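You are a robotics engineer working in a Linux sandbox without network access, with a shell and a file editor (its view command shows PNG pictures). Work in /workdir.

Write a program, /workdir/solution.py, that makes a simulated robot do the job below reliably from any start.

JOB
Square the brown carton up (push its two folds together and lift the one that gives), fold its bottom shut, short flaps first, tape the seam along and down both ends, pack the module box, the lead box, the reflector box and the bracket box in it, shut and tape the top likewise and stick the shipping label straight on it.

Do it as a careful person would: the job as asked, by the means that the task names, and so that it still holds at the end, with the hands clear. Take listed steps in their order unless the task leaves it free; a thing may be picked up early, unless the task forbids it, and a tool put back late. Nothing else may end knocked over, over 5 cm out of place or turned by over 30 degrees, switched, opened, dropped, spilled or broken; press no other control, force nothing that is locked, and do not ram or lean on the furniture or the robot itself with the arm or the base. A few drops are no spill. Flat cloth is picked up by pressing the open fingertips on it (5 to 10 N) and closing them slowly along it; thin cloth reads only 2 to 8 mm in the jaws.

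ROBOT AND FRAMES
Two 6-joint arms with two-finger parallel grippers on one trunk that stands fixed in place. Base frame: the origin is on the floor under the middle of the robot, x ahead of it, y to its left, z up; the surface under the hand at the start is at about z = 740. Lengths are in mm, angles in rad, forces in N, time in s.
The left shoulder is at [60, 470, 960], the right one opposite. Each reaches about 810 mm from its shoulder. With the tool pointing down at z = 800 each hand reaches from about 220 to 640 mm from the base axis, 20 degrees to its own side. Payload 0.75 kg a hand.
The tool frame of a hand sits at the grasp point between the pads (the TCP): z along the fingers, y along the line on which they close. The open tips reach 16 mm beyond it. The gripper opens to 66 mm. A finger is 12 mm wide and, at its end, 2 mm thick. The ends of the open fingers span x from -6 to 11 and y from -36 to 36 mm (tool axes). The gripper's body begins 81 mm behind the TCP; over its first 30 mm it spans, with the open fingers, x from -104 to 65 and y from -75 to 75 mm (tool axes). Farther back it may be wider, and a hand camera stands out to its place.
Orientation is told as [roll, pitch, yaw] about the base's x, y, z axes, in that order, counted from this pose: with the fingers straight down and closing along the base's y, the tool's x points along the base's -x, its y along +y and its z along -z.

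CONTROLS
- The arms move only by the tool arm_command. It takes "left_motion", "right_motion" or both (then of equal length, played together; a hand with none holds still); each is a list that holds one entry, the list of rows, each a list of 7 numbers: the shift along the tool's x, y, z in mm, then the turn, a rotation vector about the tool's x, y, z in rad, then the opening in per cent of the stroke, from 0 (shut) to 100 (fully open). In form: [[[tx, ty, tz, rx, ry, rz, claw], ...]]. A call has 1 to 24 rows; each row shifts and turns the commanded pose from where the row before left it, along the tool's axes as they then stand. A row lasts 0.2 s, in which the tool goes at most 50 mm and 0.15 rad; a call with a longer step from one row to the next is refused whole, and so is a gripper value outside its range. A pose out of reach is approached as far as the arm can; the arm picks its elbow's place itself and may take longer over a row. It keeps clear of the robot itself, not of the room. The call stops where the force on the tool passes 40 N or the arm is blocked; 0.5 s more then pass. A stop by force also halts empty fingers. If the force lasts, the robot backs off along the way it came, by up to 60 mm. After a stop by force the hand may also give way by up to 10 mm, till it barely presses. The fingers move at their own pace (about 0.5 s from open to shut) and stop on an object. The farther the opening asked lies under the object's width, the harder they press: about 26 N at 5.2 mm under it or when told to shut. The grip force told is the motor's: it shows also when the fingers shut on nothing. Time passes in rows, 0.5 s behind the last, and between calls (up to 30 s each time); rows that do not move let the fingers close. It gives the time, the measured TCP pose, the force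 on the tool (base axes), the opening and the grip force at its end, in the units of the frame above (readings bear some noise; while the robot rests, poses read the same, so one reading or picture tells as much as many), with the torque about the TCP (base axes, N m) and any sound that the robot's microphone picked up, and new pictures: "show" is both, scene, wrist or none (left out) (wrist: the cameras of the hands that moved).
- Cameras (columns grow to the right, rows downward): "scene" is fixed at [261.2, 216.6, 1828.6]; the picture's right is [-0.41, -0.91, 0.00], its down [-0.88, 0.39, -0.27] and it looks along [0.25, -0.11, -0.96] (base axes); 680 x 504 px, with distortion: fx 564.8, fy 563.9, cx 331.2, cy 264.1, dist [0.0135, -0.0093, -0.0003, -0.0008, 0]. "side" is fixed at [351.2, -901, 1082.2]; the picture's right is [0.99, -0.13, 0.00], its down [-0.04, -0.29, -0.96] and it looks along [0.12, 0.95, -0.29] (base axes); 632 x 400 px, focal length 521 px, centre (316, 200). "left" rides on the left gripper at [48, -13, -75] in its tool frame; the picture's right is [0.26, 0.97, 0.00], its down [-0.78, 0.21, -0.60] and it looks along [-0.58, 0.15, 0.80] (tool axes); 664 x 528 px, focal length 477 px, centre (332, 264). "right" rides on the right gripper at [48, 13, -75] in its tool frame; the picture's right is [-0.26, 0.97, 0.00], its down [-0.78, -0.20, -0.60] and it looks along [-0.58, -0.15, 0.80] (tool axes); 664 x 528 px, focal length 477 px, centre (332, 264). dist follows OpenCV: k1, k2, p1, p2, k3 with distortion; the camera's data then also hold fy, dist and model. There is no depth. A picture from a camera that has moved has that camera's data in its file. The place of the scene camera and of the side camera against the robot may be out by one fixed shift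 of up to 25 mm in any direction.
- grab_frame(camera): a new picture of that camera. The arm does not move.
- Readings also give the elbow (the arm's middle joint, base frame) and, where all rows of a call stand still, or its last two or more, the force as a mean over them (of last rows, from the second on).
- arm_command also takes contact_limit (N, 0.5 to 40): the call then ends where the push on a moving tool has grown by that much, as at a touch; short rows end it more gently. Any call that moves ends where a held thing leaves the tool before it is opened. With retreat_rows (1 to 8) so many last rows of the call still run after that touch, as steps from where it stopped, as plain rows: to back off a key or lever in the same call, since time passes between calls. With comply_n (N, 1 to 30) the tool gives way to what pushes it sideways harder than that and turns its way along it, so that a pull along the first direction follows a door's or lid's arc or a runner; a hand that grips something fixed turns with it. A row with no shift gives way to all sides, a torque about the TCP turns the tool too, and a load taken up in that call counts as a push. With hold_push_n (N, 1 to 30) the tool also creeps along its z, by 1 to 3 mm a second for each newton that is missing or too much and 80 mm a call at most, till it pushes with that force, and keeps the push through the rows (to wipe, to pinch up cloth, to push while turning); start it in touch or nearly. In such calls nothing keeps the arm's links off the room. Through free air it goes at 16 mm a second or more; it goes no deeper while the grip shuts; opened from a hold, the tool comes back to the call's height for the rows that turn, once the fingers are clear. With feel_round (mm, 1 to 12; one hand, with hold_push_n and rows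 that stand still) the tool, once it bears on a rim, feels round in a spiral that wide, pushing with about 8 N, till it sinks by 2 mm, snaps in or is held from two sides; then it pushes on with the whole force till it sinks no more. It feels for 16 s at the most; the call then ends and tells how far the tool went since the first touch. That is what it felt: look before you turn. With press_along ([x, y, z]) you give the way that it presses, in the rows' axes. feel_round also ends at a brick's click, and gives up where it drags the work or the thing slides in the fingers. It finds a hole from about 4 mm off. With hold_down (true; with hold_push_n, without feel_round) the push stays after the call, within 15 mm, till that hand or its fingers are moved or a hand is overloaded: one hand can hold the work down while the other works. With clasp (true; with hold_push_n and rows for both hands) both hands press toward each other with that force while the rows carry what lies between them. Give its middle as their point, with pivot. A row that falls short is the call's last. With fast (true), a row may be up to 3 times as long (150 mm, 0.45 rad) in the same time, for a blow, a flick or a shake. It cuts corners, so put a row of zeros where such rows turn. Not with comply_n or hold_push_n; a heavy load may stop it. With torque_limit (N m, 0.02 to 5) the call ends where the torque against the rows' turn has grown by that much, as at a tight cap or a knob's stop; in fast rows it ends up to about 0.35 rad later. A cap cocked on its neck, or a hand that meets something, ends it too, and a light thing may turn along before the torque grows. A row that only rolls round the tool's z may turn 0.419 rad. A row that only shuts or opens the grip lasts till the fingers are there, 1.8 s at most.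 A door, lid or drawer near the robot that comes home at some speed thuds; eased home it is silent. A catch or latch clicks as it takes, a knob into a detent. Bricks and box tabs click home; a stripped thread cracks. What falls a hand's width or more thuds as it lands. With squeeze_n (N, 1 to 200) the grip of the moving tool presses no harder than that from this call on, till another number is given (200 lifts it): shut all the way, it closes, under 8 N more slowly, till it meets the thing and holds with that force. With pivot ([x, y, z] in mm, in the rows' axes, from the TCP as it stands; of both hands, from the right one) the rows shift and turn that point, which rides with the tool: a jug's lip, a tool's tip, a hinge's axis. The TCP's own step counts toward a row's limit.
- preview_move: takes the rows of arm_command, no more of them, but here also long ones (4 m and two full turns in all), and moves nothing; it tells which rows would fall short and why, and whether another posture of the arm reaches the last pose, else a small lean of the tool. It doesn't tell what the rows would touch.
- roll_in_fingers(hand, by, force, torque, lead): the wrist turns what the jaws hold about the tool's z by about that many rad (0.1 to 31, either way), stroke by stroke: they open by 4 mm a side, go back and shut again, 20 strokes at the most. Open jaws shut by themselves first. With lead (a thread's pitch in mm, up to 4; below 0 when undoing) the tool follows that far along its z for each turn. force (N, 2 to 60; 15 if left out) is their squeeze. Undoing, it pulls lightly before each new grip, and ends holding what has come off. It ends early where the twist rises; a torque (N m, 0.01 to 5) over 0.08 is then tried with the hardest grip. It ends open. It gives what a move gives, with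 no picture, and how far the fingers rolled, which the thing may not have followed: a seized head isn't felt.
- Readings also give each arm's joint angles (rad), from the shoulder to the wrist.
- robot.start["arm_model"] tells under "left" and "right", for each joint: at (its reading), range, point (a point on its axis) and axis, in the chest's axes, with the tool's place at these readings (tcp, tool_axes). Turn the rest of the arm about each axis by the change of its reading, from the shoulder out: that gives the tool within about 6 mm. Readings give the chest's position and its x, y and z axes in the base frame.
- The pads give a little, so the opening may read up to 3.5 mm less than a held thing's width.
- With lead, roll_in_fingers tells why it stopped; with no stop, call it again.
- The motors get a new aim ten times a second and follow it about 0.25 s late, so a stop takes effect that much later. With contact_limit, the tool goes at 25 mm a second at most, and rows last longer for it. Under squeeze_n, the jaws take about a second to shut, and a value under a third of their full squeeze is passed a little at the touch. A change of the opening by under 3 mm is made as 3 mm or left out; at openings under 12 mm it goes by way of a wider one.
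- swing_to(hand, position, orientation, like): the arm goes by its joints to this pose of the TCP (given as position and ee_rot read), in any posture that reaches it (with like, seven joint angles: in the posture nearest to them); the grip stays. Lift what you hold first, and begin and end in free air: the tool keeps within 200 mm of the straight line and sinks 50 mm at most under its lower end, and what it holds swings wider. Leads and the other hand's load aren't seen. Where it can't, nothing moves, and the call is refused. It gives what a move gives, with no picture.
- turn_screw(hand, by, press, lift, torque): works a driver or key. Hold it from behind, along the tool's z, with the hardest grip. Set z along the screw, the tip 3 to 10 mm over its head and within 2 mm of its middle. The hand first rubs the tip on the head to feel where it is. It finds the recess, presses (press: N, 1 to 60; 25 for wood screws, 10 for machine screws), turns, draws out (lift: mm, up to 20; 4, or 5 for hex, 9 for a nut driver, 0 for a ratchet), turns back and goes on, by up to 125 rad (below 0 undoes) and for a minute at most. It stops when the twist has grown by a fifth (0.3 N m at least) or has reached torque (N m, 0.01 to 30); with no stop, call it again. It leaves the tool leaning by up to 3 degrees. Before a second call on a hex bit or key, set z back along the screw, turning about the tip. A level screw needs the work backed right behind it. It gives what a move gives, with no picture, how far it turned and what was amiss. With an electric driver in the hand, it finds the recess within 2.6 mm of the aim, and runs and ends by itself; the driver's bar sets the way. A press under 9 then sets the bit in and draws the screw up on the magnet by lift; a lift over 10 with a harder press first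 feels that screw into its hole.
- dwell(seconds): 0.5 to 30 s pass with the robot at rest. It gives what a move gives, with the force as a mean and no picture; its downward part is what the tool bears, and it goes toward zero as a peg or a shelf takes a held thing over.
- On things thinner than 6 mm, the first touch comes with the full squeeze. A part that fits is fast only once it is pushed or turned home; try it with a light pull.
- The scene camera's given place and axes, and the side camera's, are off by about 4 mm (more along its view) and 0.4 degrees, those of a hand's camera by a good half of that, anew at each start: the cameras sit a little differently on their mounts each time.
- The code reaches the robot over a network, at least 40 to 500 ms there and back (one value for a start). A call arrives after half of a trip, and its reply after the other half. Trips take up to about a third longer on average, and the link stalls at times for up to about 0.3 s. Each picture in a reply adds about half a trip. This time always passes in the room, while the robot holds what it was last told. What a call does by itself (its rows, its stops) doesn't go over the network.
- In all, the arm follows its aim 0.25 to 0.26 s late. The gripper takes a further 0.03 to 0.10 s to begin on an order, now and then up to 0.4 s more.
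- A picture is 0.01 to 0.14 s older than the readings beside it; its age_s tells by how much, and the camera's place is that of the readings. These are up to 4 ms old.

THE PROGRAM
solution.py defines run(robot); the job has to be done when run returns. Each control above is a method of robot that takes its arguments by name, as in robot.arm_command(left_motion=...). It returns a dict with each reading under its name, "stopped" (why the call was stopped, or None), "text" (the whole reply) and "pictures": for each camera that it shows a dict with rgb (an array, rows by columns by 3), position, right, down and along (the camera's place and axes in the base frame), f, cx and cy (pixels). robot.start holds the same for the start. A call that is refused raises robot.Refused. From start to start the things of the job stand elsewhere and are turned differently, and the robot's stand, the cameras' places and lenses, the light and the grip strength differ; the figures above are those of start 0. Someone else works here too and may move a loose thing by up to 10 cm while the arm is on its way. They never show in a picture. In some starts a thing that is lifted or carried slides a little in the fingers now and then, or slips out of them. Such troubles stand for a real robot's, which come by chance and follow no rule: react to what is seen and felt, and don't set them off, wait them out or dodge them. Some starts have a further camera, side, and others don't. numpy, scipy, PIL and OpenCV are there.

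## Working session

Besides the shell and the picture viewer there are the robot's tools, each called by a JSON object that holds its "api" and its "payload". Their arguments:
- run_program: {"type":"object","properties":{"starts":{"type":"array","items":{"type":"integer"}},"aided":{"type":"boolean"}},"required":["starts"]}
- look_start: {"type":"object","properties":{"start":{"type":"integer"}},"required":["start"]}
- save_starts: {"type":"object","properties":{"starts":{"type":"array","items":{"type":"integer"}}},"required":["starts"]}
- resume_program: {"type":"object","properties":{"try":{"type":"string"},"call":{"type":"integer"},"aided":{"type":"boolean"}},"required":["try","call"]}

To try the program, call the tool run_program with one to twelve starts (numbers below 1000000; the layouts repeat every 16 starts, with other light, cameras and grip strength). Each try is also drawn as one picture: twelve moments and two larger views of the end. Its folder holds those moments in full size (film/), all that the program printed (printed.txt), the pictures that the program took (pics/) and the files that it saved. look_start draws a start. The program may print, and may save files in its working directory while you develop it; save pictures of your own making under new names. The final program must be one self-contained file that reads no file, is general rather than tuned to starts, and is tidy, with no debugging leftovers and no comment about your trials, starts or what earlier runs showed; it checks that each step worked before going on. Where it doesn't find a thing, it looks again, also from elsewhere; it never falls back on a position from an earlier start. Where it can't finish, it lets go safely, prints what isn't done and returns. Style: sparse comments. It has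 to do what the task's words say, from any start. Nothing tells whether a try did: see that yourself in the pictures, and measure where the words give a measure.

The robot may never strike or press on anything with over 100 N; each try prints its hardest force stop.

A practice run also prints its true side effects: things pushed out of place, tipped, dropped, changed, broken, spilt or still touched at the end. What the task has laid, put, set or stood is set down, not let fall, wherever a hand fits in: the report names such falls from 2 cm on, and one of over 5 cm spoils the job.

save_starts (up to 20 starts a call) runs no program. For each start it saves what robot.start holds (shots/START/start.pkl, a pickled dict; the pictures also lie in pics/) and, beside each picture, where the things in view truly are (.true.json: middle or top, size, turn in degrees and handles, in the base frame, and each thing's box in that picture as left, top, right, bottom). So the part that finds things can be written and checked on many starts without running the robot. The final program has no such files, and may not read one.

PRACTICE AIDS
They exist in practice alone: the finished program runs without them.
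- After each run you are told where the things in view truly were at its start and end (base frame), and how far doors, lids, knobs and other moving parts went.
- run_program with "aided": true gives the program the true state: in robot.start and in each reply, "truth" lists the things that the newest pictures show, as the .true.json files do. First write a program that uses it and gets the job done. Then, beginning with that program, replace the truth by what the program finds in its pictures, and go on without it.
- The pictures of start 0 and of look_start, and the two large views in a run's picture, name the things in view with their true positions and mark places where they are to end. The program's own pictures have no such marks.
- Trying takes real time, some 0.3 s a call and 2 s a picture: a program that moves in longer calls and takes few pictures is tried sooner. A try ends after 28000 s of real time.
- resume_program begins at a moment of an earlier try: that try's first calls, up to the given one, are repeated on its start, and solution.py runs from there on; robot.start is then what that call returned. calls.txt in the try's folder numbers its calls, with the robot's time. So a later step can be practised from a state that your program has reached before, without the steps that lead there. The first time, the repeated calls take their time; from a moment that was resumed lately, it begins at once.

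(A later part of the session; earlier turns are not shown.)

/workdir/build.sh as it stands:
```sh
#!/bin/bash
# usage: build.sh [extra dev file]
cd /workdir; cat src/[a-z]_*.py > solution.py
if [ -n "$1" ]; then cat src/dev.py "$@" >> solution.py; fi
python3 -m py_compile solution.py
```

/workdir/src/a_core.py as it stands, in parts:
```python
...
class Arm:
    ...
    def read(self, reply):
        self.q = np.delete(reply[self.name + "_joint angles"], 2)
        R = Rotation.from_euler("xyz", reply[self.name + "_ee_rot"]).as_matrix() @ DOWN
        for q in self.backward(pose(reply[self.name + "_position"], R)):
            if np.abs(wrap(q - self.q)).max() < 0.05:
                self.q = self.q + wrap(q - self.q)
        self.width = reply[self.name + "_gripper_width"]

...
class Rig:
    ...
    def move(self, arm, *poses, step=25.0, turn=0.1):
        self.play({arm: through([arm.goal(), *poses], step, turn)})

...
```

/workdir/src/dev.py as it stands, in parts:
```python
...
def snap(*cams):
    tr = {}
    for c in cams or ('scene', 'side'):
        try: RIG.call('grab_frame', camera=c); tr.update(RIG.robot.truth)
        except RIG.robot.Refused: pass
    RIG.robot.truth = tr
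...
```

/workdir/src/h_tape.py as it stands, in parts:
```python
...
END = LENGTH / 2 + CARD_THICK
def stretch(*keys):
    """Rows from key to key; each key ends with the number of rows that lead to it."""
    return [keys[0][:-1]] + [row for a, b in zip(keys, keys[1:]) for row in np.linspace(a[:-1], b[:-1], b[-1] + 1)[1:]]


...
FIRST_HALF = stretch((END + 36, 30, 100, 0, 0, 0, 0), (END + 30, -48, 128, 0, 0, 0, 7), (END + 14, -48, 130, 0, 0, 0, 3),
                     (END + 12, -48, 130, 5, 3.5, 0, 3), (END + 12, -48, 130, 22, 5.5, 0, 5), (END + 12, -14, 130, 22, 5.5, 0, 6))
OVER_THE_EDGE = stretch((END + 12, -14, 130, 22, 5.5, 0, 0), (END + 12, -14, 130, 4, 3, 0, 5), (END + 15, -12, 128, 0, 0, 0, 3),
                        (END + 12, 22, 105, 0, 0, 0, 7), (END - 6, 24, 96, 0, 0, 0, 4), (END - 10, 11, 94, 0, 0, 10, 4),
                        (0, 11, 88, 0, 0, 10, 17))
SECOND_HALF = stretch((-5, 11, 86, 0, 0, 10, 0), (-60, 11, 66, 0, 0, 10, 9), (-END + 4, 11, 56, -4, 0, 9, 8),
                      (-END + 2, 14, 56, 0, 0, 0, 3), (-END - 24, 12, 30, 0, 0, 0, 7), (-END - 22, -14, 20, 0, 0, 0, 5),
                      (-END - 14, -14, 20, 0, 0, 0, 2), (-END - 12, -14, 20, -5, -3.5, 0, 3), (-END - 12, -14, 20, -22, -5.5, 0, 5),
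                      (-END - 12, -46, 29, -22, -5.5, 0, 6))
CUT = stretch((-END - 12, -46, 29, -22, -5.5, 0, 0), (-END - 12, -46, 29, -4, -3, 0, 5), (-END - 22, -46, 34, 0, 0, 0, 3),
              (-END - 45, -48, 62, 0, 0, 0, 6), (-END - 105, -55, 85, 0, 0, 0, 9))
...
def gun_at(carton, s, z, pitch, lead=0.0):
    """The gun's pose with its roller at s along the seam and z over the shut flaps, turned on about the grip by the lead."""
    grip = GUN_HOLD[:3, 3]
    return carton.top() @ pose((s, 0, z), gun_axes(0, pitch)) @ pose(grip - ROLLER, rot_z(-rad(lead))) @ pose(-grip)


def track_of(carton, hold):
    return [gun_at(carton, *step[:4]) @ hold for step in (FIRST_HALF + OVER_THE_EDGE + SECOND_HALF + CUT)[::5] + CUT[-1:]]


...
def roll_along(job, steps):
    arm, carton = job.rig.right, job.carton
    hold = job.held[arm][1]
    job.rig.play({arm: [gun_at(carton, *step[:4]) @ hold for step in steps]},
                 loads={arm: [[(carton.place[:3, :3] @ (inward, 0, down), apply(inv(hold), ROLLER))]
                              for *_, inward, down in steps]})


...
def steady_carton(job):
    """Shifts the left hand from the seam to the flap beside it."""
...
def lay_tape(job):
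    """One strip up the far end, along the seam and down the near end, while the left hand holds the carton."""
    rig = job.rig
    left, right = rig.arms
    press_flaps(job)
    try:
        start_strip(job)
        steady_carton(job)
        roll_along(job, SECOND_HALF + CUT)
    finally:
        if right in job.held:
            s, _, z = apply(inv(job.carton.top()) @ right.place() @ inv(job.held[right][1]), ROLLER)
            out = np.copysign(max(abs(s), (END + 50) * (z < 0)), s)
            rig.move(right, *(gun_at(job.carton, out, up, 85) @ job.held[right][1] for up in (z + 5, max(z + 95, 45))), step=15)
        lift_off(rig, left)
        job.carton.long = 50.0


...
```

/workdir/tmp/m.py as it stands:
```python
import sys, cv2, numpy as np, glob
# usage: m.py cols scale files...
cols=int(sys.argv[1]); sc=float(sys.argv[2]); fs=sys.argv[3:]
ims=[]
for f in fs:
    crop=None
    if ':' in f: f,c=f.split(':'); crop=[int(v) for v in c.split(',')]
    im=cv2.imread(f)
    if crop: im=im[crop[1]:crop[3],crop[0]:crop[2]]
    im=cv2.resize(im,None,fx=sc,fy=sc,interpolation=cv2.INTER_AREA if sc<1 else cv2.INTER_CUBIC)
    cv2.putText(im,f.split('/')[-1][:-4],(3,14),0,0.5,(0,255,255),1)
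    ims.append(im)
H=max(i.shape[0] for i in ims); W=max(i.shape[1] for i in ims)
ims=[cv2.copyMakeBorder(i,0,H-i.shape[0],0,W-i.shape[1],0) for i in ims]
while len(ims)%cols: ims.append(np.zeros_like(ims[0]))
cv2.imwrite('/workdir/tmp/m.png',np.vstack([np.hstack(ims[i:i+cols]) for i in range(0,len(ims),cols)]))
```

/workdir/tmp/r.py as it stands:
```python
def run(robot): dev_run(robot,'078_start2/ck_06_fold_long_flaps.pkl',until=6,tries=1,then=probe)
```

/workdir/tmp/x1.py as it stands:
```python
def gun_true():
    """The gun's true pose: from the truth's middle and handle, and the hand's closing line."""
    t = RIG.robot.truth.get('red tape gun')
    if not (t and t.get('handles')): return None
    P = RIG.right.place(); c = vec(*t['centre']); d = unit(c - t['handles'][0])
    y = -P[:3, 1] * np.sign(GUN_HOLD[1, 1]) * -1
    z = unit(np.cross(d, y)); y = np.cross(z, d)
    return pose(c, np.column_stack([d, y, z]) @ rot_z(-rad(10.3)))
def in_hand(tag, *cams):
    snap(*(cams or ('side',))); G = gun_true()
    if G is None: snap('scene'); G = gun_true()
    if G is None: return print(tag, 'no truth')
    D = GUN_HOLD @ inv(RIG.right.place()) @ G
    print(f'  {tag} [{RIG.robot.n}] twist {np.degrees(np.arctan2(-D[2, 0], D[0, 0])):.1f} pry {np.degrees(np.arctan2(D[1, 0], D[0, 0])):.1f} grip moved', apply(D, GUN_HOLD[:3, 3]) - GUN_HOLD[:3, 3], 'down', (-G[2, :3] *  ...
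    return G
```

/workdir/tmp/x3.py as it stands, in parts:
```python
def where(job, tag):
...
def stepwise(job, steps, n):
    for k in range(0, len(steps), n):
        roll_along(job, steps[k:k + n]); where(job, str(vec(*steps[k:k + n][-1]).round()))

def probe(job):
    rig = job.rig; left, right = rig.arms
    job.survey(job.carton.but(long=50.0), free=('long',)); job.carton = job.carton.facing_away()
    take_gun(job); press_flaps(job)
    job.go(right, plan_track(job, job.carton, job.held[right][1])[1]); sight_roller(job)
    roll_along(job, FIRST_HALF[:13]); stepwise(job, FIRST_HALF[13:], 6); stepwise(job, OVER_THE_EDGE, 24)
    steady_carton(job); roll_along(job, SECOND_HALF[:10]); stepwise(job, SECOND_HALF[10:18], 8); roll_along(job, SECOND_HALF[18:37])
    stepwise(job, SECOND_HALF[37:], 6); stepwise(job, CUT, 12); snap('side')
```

View /workdir/tmp/m.png

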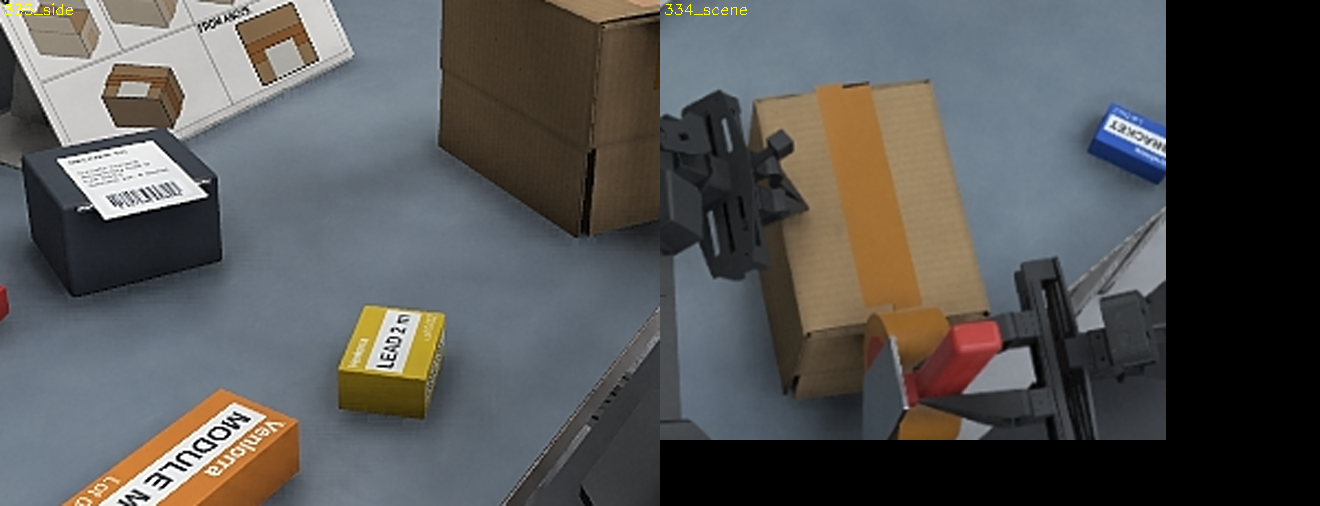

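```bash
cd /workdir; python3 tmp/m.py 2 3.2 runs/089_start2/pics/335_side.png:340,0,632,220 runs/089_start2/pics/334_scene.png:370,220,500,330
```

```text
(no output)
```

View /workdir/tmp/m.png

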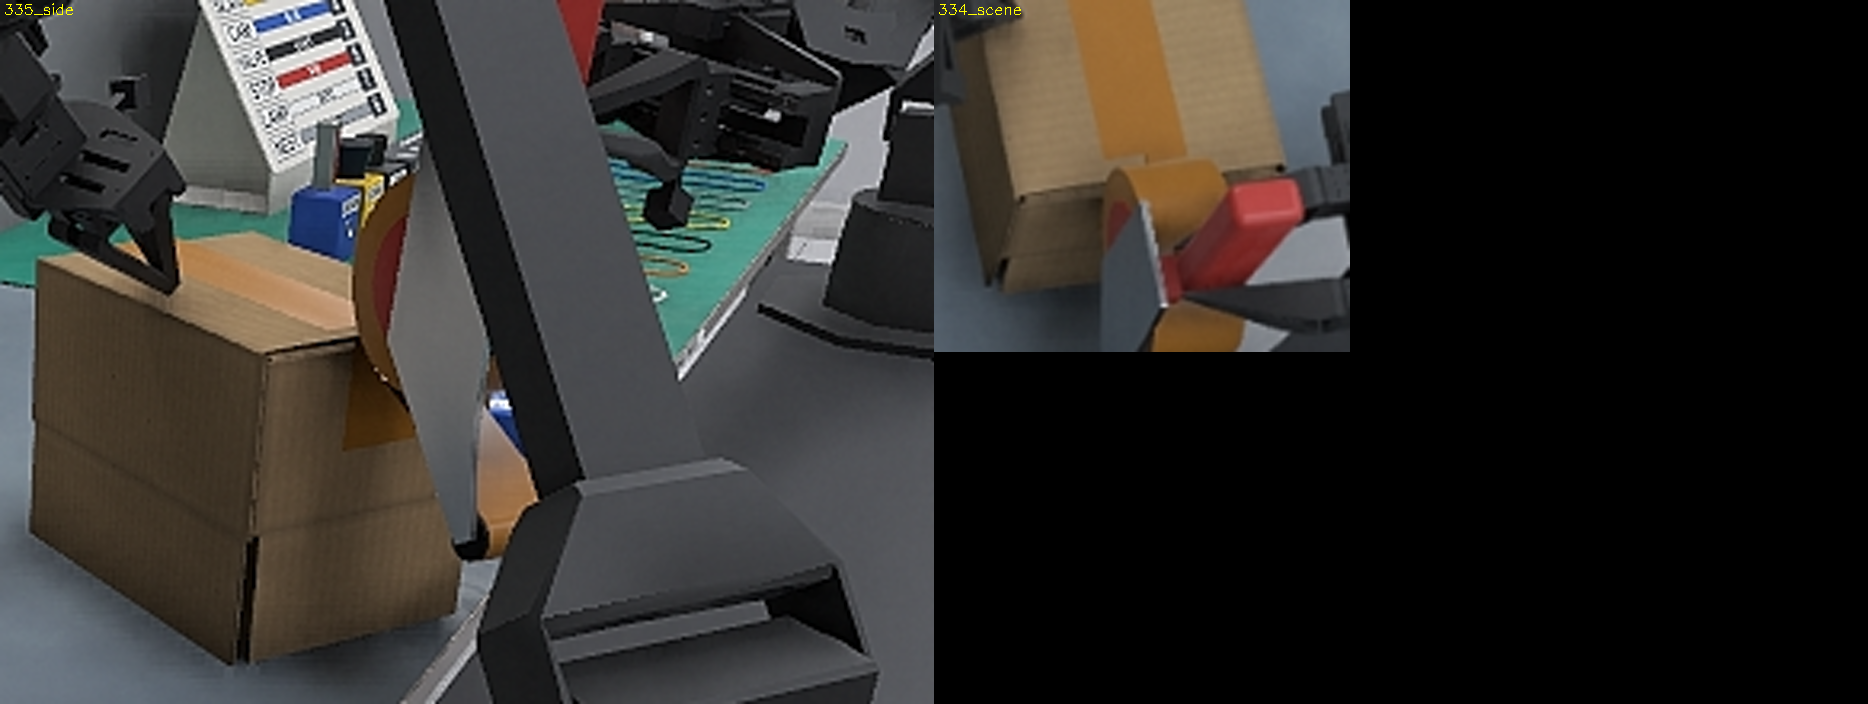

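```bash
cd /workdir; python3 - <<'E'
import re
s=open('src/h_tape.py').read()
a=s.index('SECOND_HALF = '); b=s.index('CUT = ')
s=s[:a]+'''SECOND_HALF = stretch((-5, 11, 88, 0, 0, 10, 0), (-END + 20, 11, 86, 0, 0, 10, 14), (-END, 11, 86, 0, 0, 8, 6))
DOWN_THE_END = stretch((-END, 11, 86, 0, 0, 8, 0), (-END + 2, 18, 86, 0, 0, 0, 3), (-END - 12, 22, 60, 0, 0, 0, 6),
                       (-END - 24, 12, 30, 0, 0, 0, 7), (-END - 22, -8, 20, 0, 0, 0, 5),
                       (-END - 14, -8, 20, 0, 0, 0, 2), (-END - 12, -8, 20, -5, -3.5, 0, 3), (-END - 12, -8, 20, -22, -5.5, 0, 5),
                       (-END - 12, -46, 29, -22, -5.5, 0, 7))
'''+s[b:]
s=s.replace("OVER_THE_EDGE + SECOND_HALF + CUT)","OVER_THE_EDGE + SECOND_HALF + DOWN_THE_END + CUT)").replace("roll_along(job, SECOND_HALF + CUT)","roll_along(job, SECOND_HALF + DOWN_THE_END + CUT)")
open('src/h_tape.py','w').write(s)
s=open('tmp/x3.py').read()
a=s.index("    roll_along(job, FIRST_HALF[:13])")
s=s[:a]+'''    roll_along(job, FIRST_HALF); where(job, 'wall top'); stepwise(job, OVER_THE_EDGE[:24], 24); roll_along(job, OVER_THE_EDGE[24:])
    steady_carton(job); stepwise(job, SECOND_HALF, 21); stepwise(job, DOWN_THE_END[:27], 9)
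    stepwise(job, DOWN_THE_END[27:33], 2); stepwise(job, DOWN_THE_END[33:], 12); roll_along(job, CUT)
    rig.move(right, *(gun_at(job.carton, -END - 105, up, 85) @ job.held[right][1] for up in (-50, 90)), step=15); snap('side'); snap('scene')
'''
open('tmp/x3.py','w').write(s)
E
./build.sh tmp/x1.py tmp/x3.py tmp/r.py
```

```text
(no output)
```

{"api": "resume_program", "payload": {"try": "078_start2", "call": 223, "aided": true}}

```text
start 2: the program ran to its end; ended at 782 s after 68 calls; force stops 0; side effects: wp carton back bottom is still touched; wp gun is still touched; picture: runs/090_start2/film.png
truly, at the start (base frame, mm): brown carton middle [434.0, 128.0, 742.0], turned -108.0 degrees; module box middle [379.0, 539.0, 758.0], turned 88.0 degrees; brown carton inside top [391.0, 142.0, 818.0], turned -108.0 degrees; lead box middle [351.0, 355.0, 755.0], turned -70.0 degrees; reflector box middle [652.0, 462.0, 751.0], turned 18.0 degrees; bracket box middle [300.0, -324.0, 756.0], turned 22.0 degrees; shipping label middle [594.0, 327.0, 815.0], turned -119.0 degrees; brown carton back bottom flap middle [304.0, 12.0, 751.0], turned to 0.0 degrees (shut 90.0, open 0.0); brown carton right bottom flap middle [297.0, -23.0, 744.0], turned to -0.0 degrees (shut 90.0, open 0.0); brown carton back wall middle [388.0, -15.0, 751.0], turned to 178.0 degrees (shut 90.0, open 0.0); brown carton front bottom flap middle [349.0, 155.0, 742.0], turned to 0.0 degrees (shut 90.0, open 0.0); brown carton left bottom flap middle [364.0, 187.0, 748.0], turned to 0.0 degrees (shut 90.0, open 0.0); brown carton back top flap middle [473.0, -42.0, 751.0], turned to 0.0 degrees (shut 90.0, open 0.0); brown carton left wall middle [445.0, 162.0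, 748.0], turned to 2.0 degrees (shut 90.0, open 0.0); brown carton front top flap middle [519.0, 101.0, 742.0], turned to 0.0 degrees (shut 90.0, open 0.0); brown carton left top flap middle [525.0, 136.0, 748.0], turned to 0.0 degrees (shut 90.0, open 0.0)
truly, at the end (base frame, mm): module box middle [379.0, 539.0, 758.0], turned 88.0 degrees; brown carton inside top [377.0, -14.0, 911.0], turned -30.0 degrees; lead box middle [351.0, 355.0, 755.0], turned -70.0 degrees; reflector box middle [652.0, 462.0, 751.0], turned 18.0 degrees; bracket box middle [300.0, -324.0, 756.0], turned 22.0 degrees; shipping label middle [594.0, 327.0, 815.0], turned -119.0 degrees; brown carton back bottom flap middle [401.0, 17.0, 917.0], turned to 90.3 degrees (shut 90.0, open 0.0); brown carton back wall middle [420.0, 50.0, 866.0], turned to 92.1 degrees (shut 90.0, open 0.0); red tape gun middle [230.0, 82.0, 1142.0], turned 24.0 degrees; brown carton right bottom flap middle [443.0, -51.0, 913.0], turned to 90.0 degrees (shut 90.0, open 0.0); brown carton left bottom flap middle [315.0, 21.0, 913.0], turned to 90.0 degrees (shut 90.0, open 0.0); brown carton front bottom flap middle [357.0, -47.0, 917.0], turned to 90.2 degrees (shut 90.0, open 0.0); brown carton right wall middle [476.0, -71.0, 866.0], turned to 87.9 degrees (shut 90.0, open 0.0); brown carton left wall middle [283.0, 42.0, 866.0], turned to 87.9 degrees (shut 90.0, open 0.0); brown carton back top flap middle [420.0, 51.0, 778.0], turned to -0.7 degrees (shut 90.0, open 0.0); brown carton left top flap middle [282.0, 42.0, 781.0], turned to -0.3 degrees (shut 90.0, open 0.0)
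truly, parts that move: brown carton back bottom flap turns from 90 (shut) to 0 (open) degrees: 0 at the start, 0 to 90.4 on the way, 90.3 at the end; brown carton right bottom flap turns from 90 (shut) to 0 (open) degrees: -0 at the start, -0 to 90.5 on the way, 90 at the end; brown carton back wall turns from 90 (shut) to 0 (open) degrees: 178 at the start, 91.9 to 178 on the way, 92.1 at the end; brown carton front bottom flap turns from 90 (shut) to 0 (open) degrees: 0 at the start, 0 to 90.3 on the way, 90.2 at the end; brown carton left bottom flap turns from 90 (shut) to 0 (open) degrees: 0 at the start, 0 to 90.5 on the way, 90 at the end; brown carton back top flap turns from 90 (shut) to 0 (open) degrees: 0 at the start, -0.7 to 0.2 on the way, -0.7 at the end; brown carton left wall turns from 90 (shut) to 0 (open) degrees: 2 at the start, 2 to 88.1 on the way, 87.9 at the end; brown carton front top flap turns from 90 (shut) to 0 (open) degrees: 0 at the start, 0 to 0 on the way, 0 at the end
  survey [230] [385. -16.] az -31 177 th 90 short 88 long 69 | true [([338.0, -79.0, 866.0], -30.0, 90)]
  glance [235] | true [379. -14. 866.] az -30 axis [   0    0 -100] th 88 bb=53 fb=53 lb=88 rb=88
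  glance [247] | true [379. -14. 866.] az -30 axis [   0    0 -100] th 88 bb=53 fb=53 lb=88 rb=88
  roller 2.0 -1.0 0.77
   #257 arm_command: heard: rip, rip
  wall top [258] pry 18.7 true roller [125.   5. -19.] by readings [100.  -0.  36.] w 27.2 F [3.3, -3.2, -10.2] heard: rip, rip
   #259 arm_command: heard: rip
  [103.  11.  94.   0.   0.  10.] [260] pry 0.6 true roller [113.  10.  10.] by readings [114.   0.  17.] w 21.9 F [10.3, 2.0, 6.6] heard: rip
   #261 arm_command: heard: rip, rip
   #272 arm_command: heard: rip, rip, rip
  [-113.   11.   86.    0.    0.    8.] [273] pry -0.3 true roller [-109.   -1.   10.] by readings [-107.    3.   13.] w 21.9 F [-1.0, -6.1, 4.9] heard: rip, rip, rip
  [-123.   21.   64.    0.    0.    0.] [275] pry -0.3 true roller [-122.   -5.   20.] by readings [-119.    1.   22.] w 21.9 F [-1.6, -9.7, -4.9] 
  [-137.    8.   28.    0.    0.    0.] [277] pry 0.3 true roller [-135.   -5.    7.] by readings [-134.    1.    6.] w 21.9 F [1.0, -9.1, -2.7] 
  [-125.   -8.   20.   -5.   -4.    0.] [279] pry -6.8 true roller [-125.   -4.  -16.] by readings [-113.    2.    3.] w 23.4 F [-3.0, 12.6, -6.5] 
   #280 arm_command: heard: rip
  [-125.   -8.   20.  -12.   -4.    0.] [281] pry -13.3 true roller [-125.   -1.  -17.] by readings [-105.    2.   22.] w 25.5 F [-3.4, 1.4, -0.4] heard: rip
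  [-125.   -8.   20.  -19.   -5.    0.] [283] pry -19.1 true roller [-126.   -3.  -18.] by readings [-100.    1.   39.] w 27.6 F [-3.3, -4.0, -2.4] 
  [-125.  -13.   21.  -22.   -6.    0.] [285] pry -20.6 true roller [-124.   -3.  -17.] by readings [-98.   2.  45.] w 28.1 F [-5.2, 5.6, -1.3] 
   #286 arm_command: heard: rip
  [-125.  -46.   29.  -22.   -6.    0.] [287] pry -21.3 true roller [-126.   -4.  -48.] by readings [-91.   2.  13.] w 28.1 F [-6.4, 7.1, 0.2] heard: rip
   #288 arm_command: heard: snap
```

```bash
cd /workdir; python3 tmp/m.py 2 3 $(ls runs/090_start2/pics/*side.png | tail -1):340,20,632,220 $(ls runs/090_start2/pics/*scene.png | tail -1):350,130,520,330
```

```text
(no output)
```

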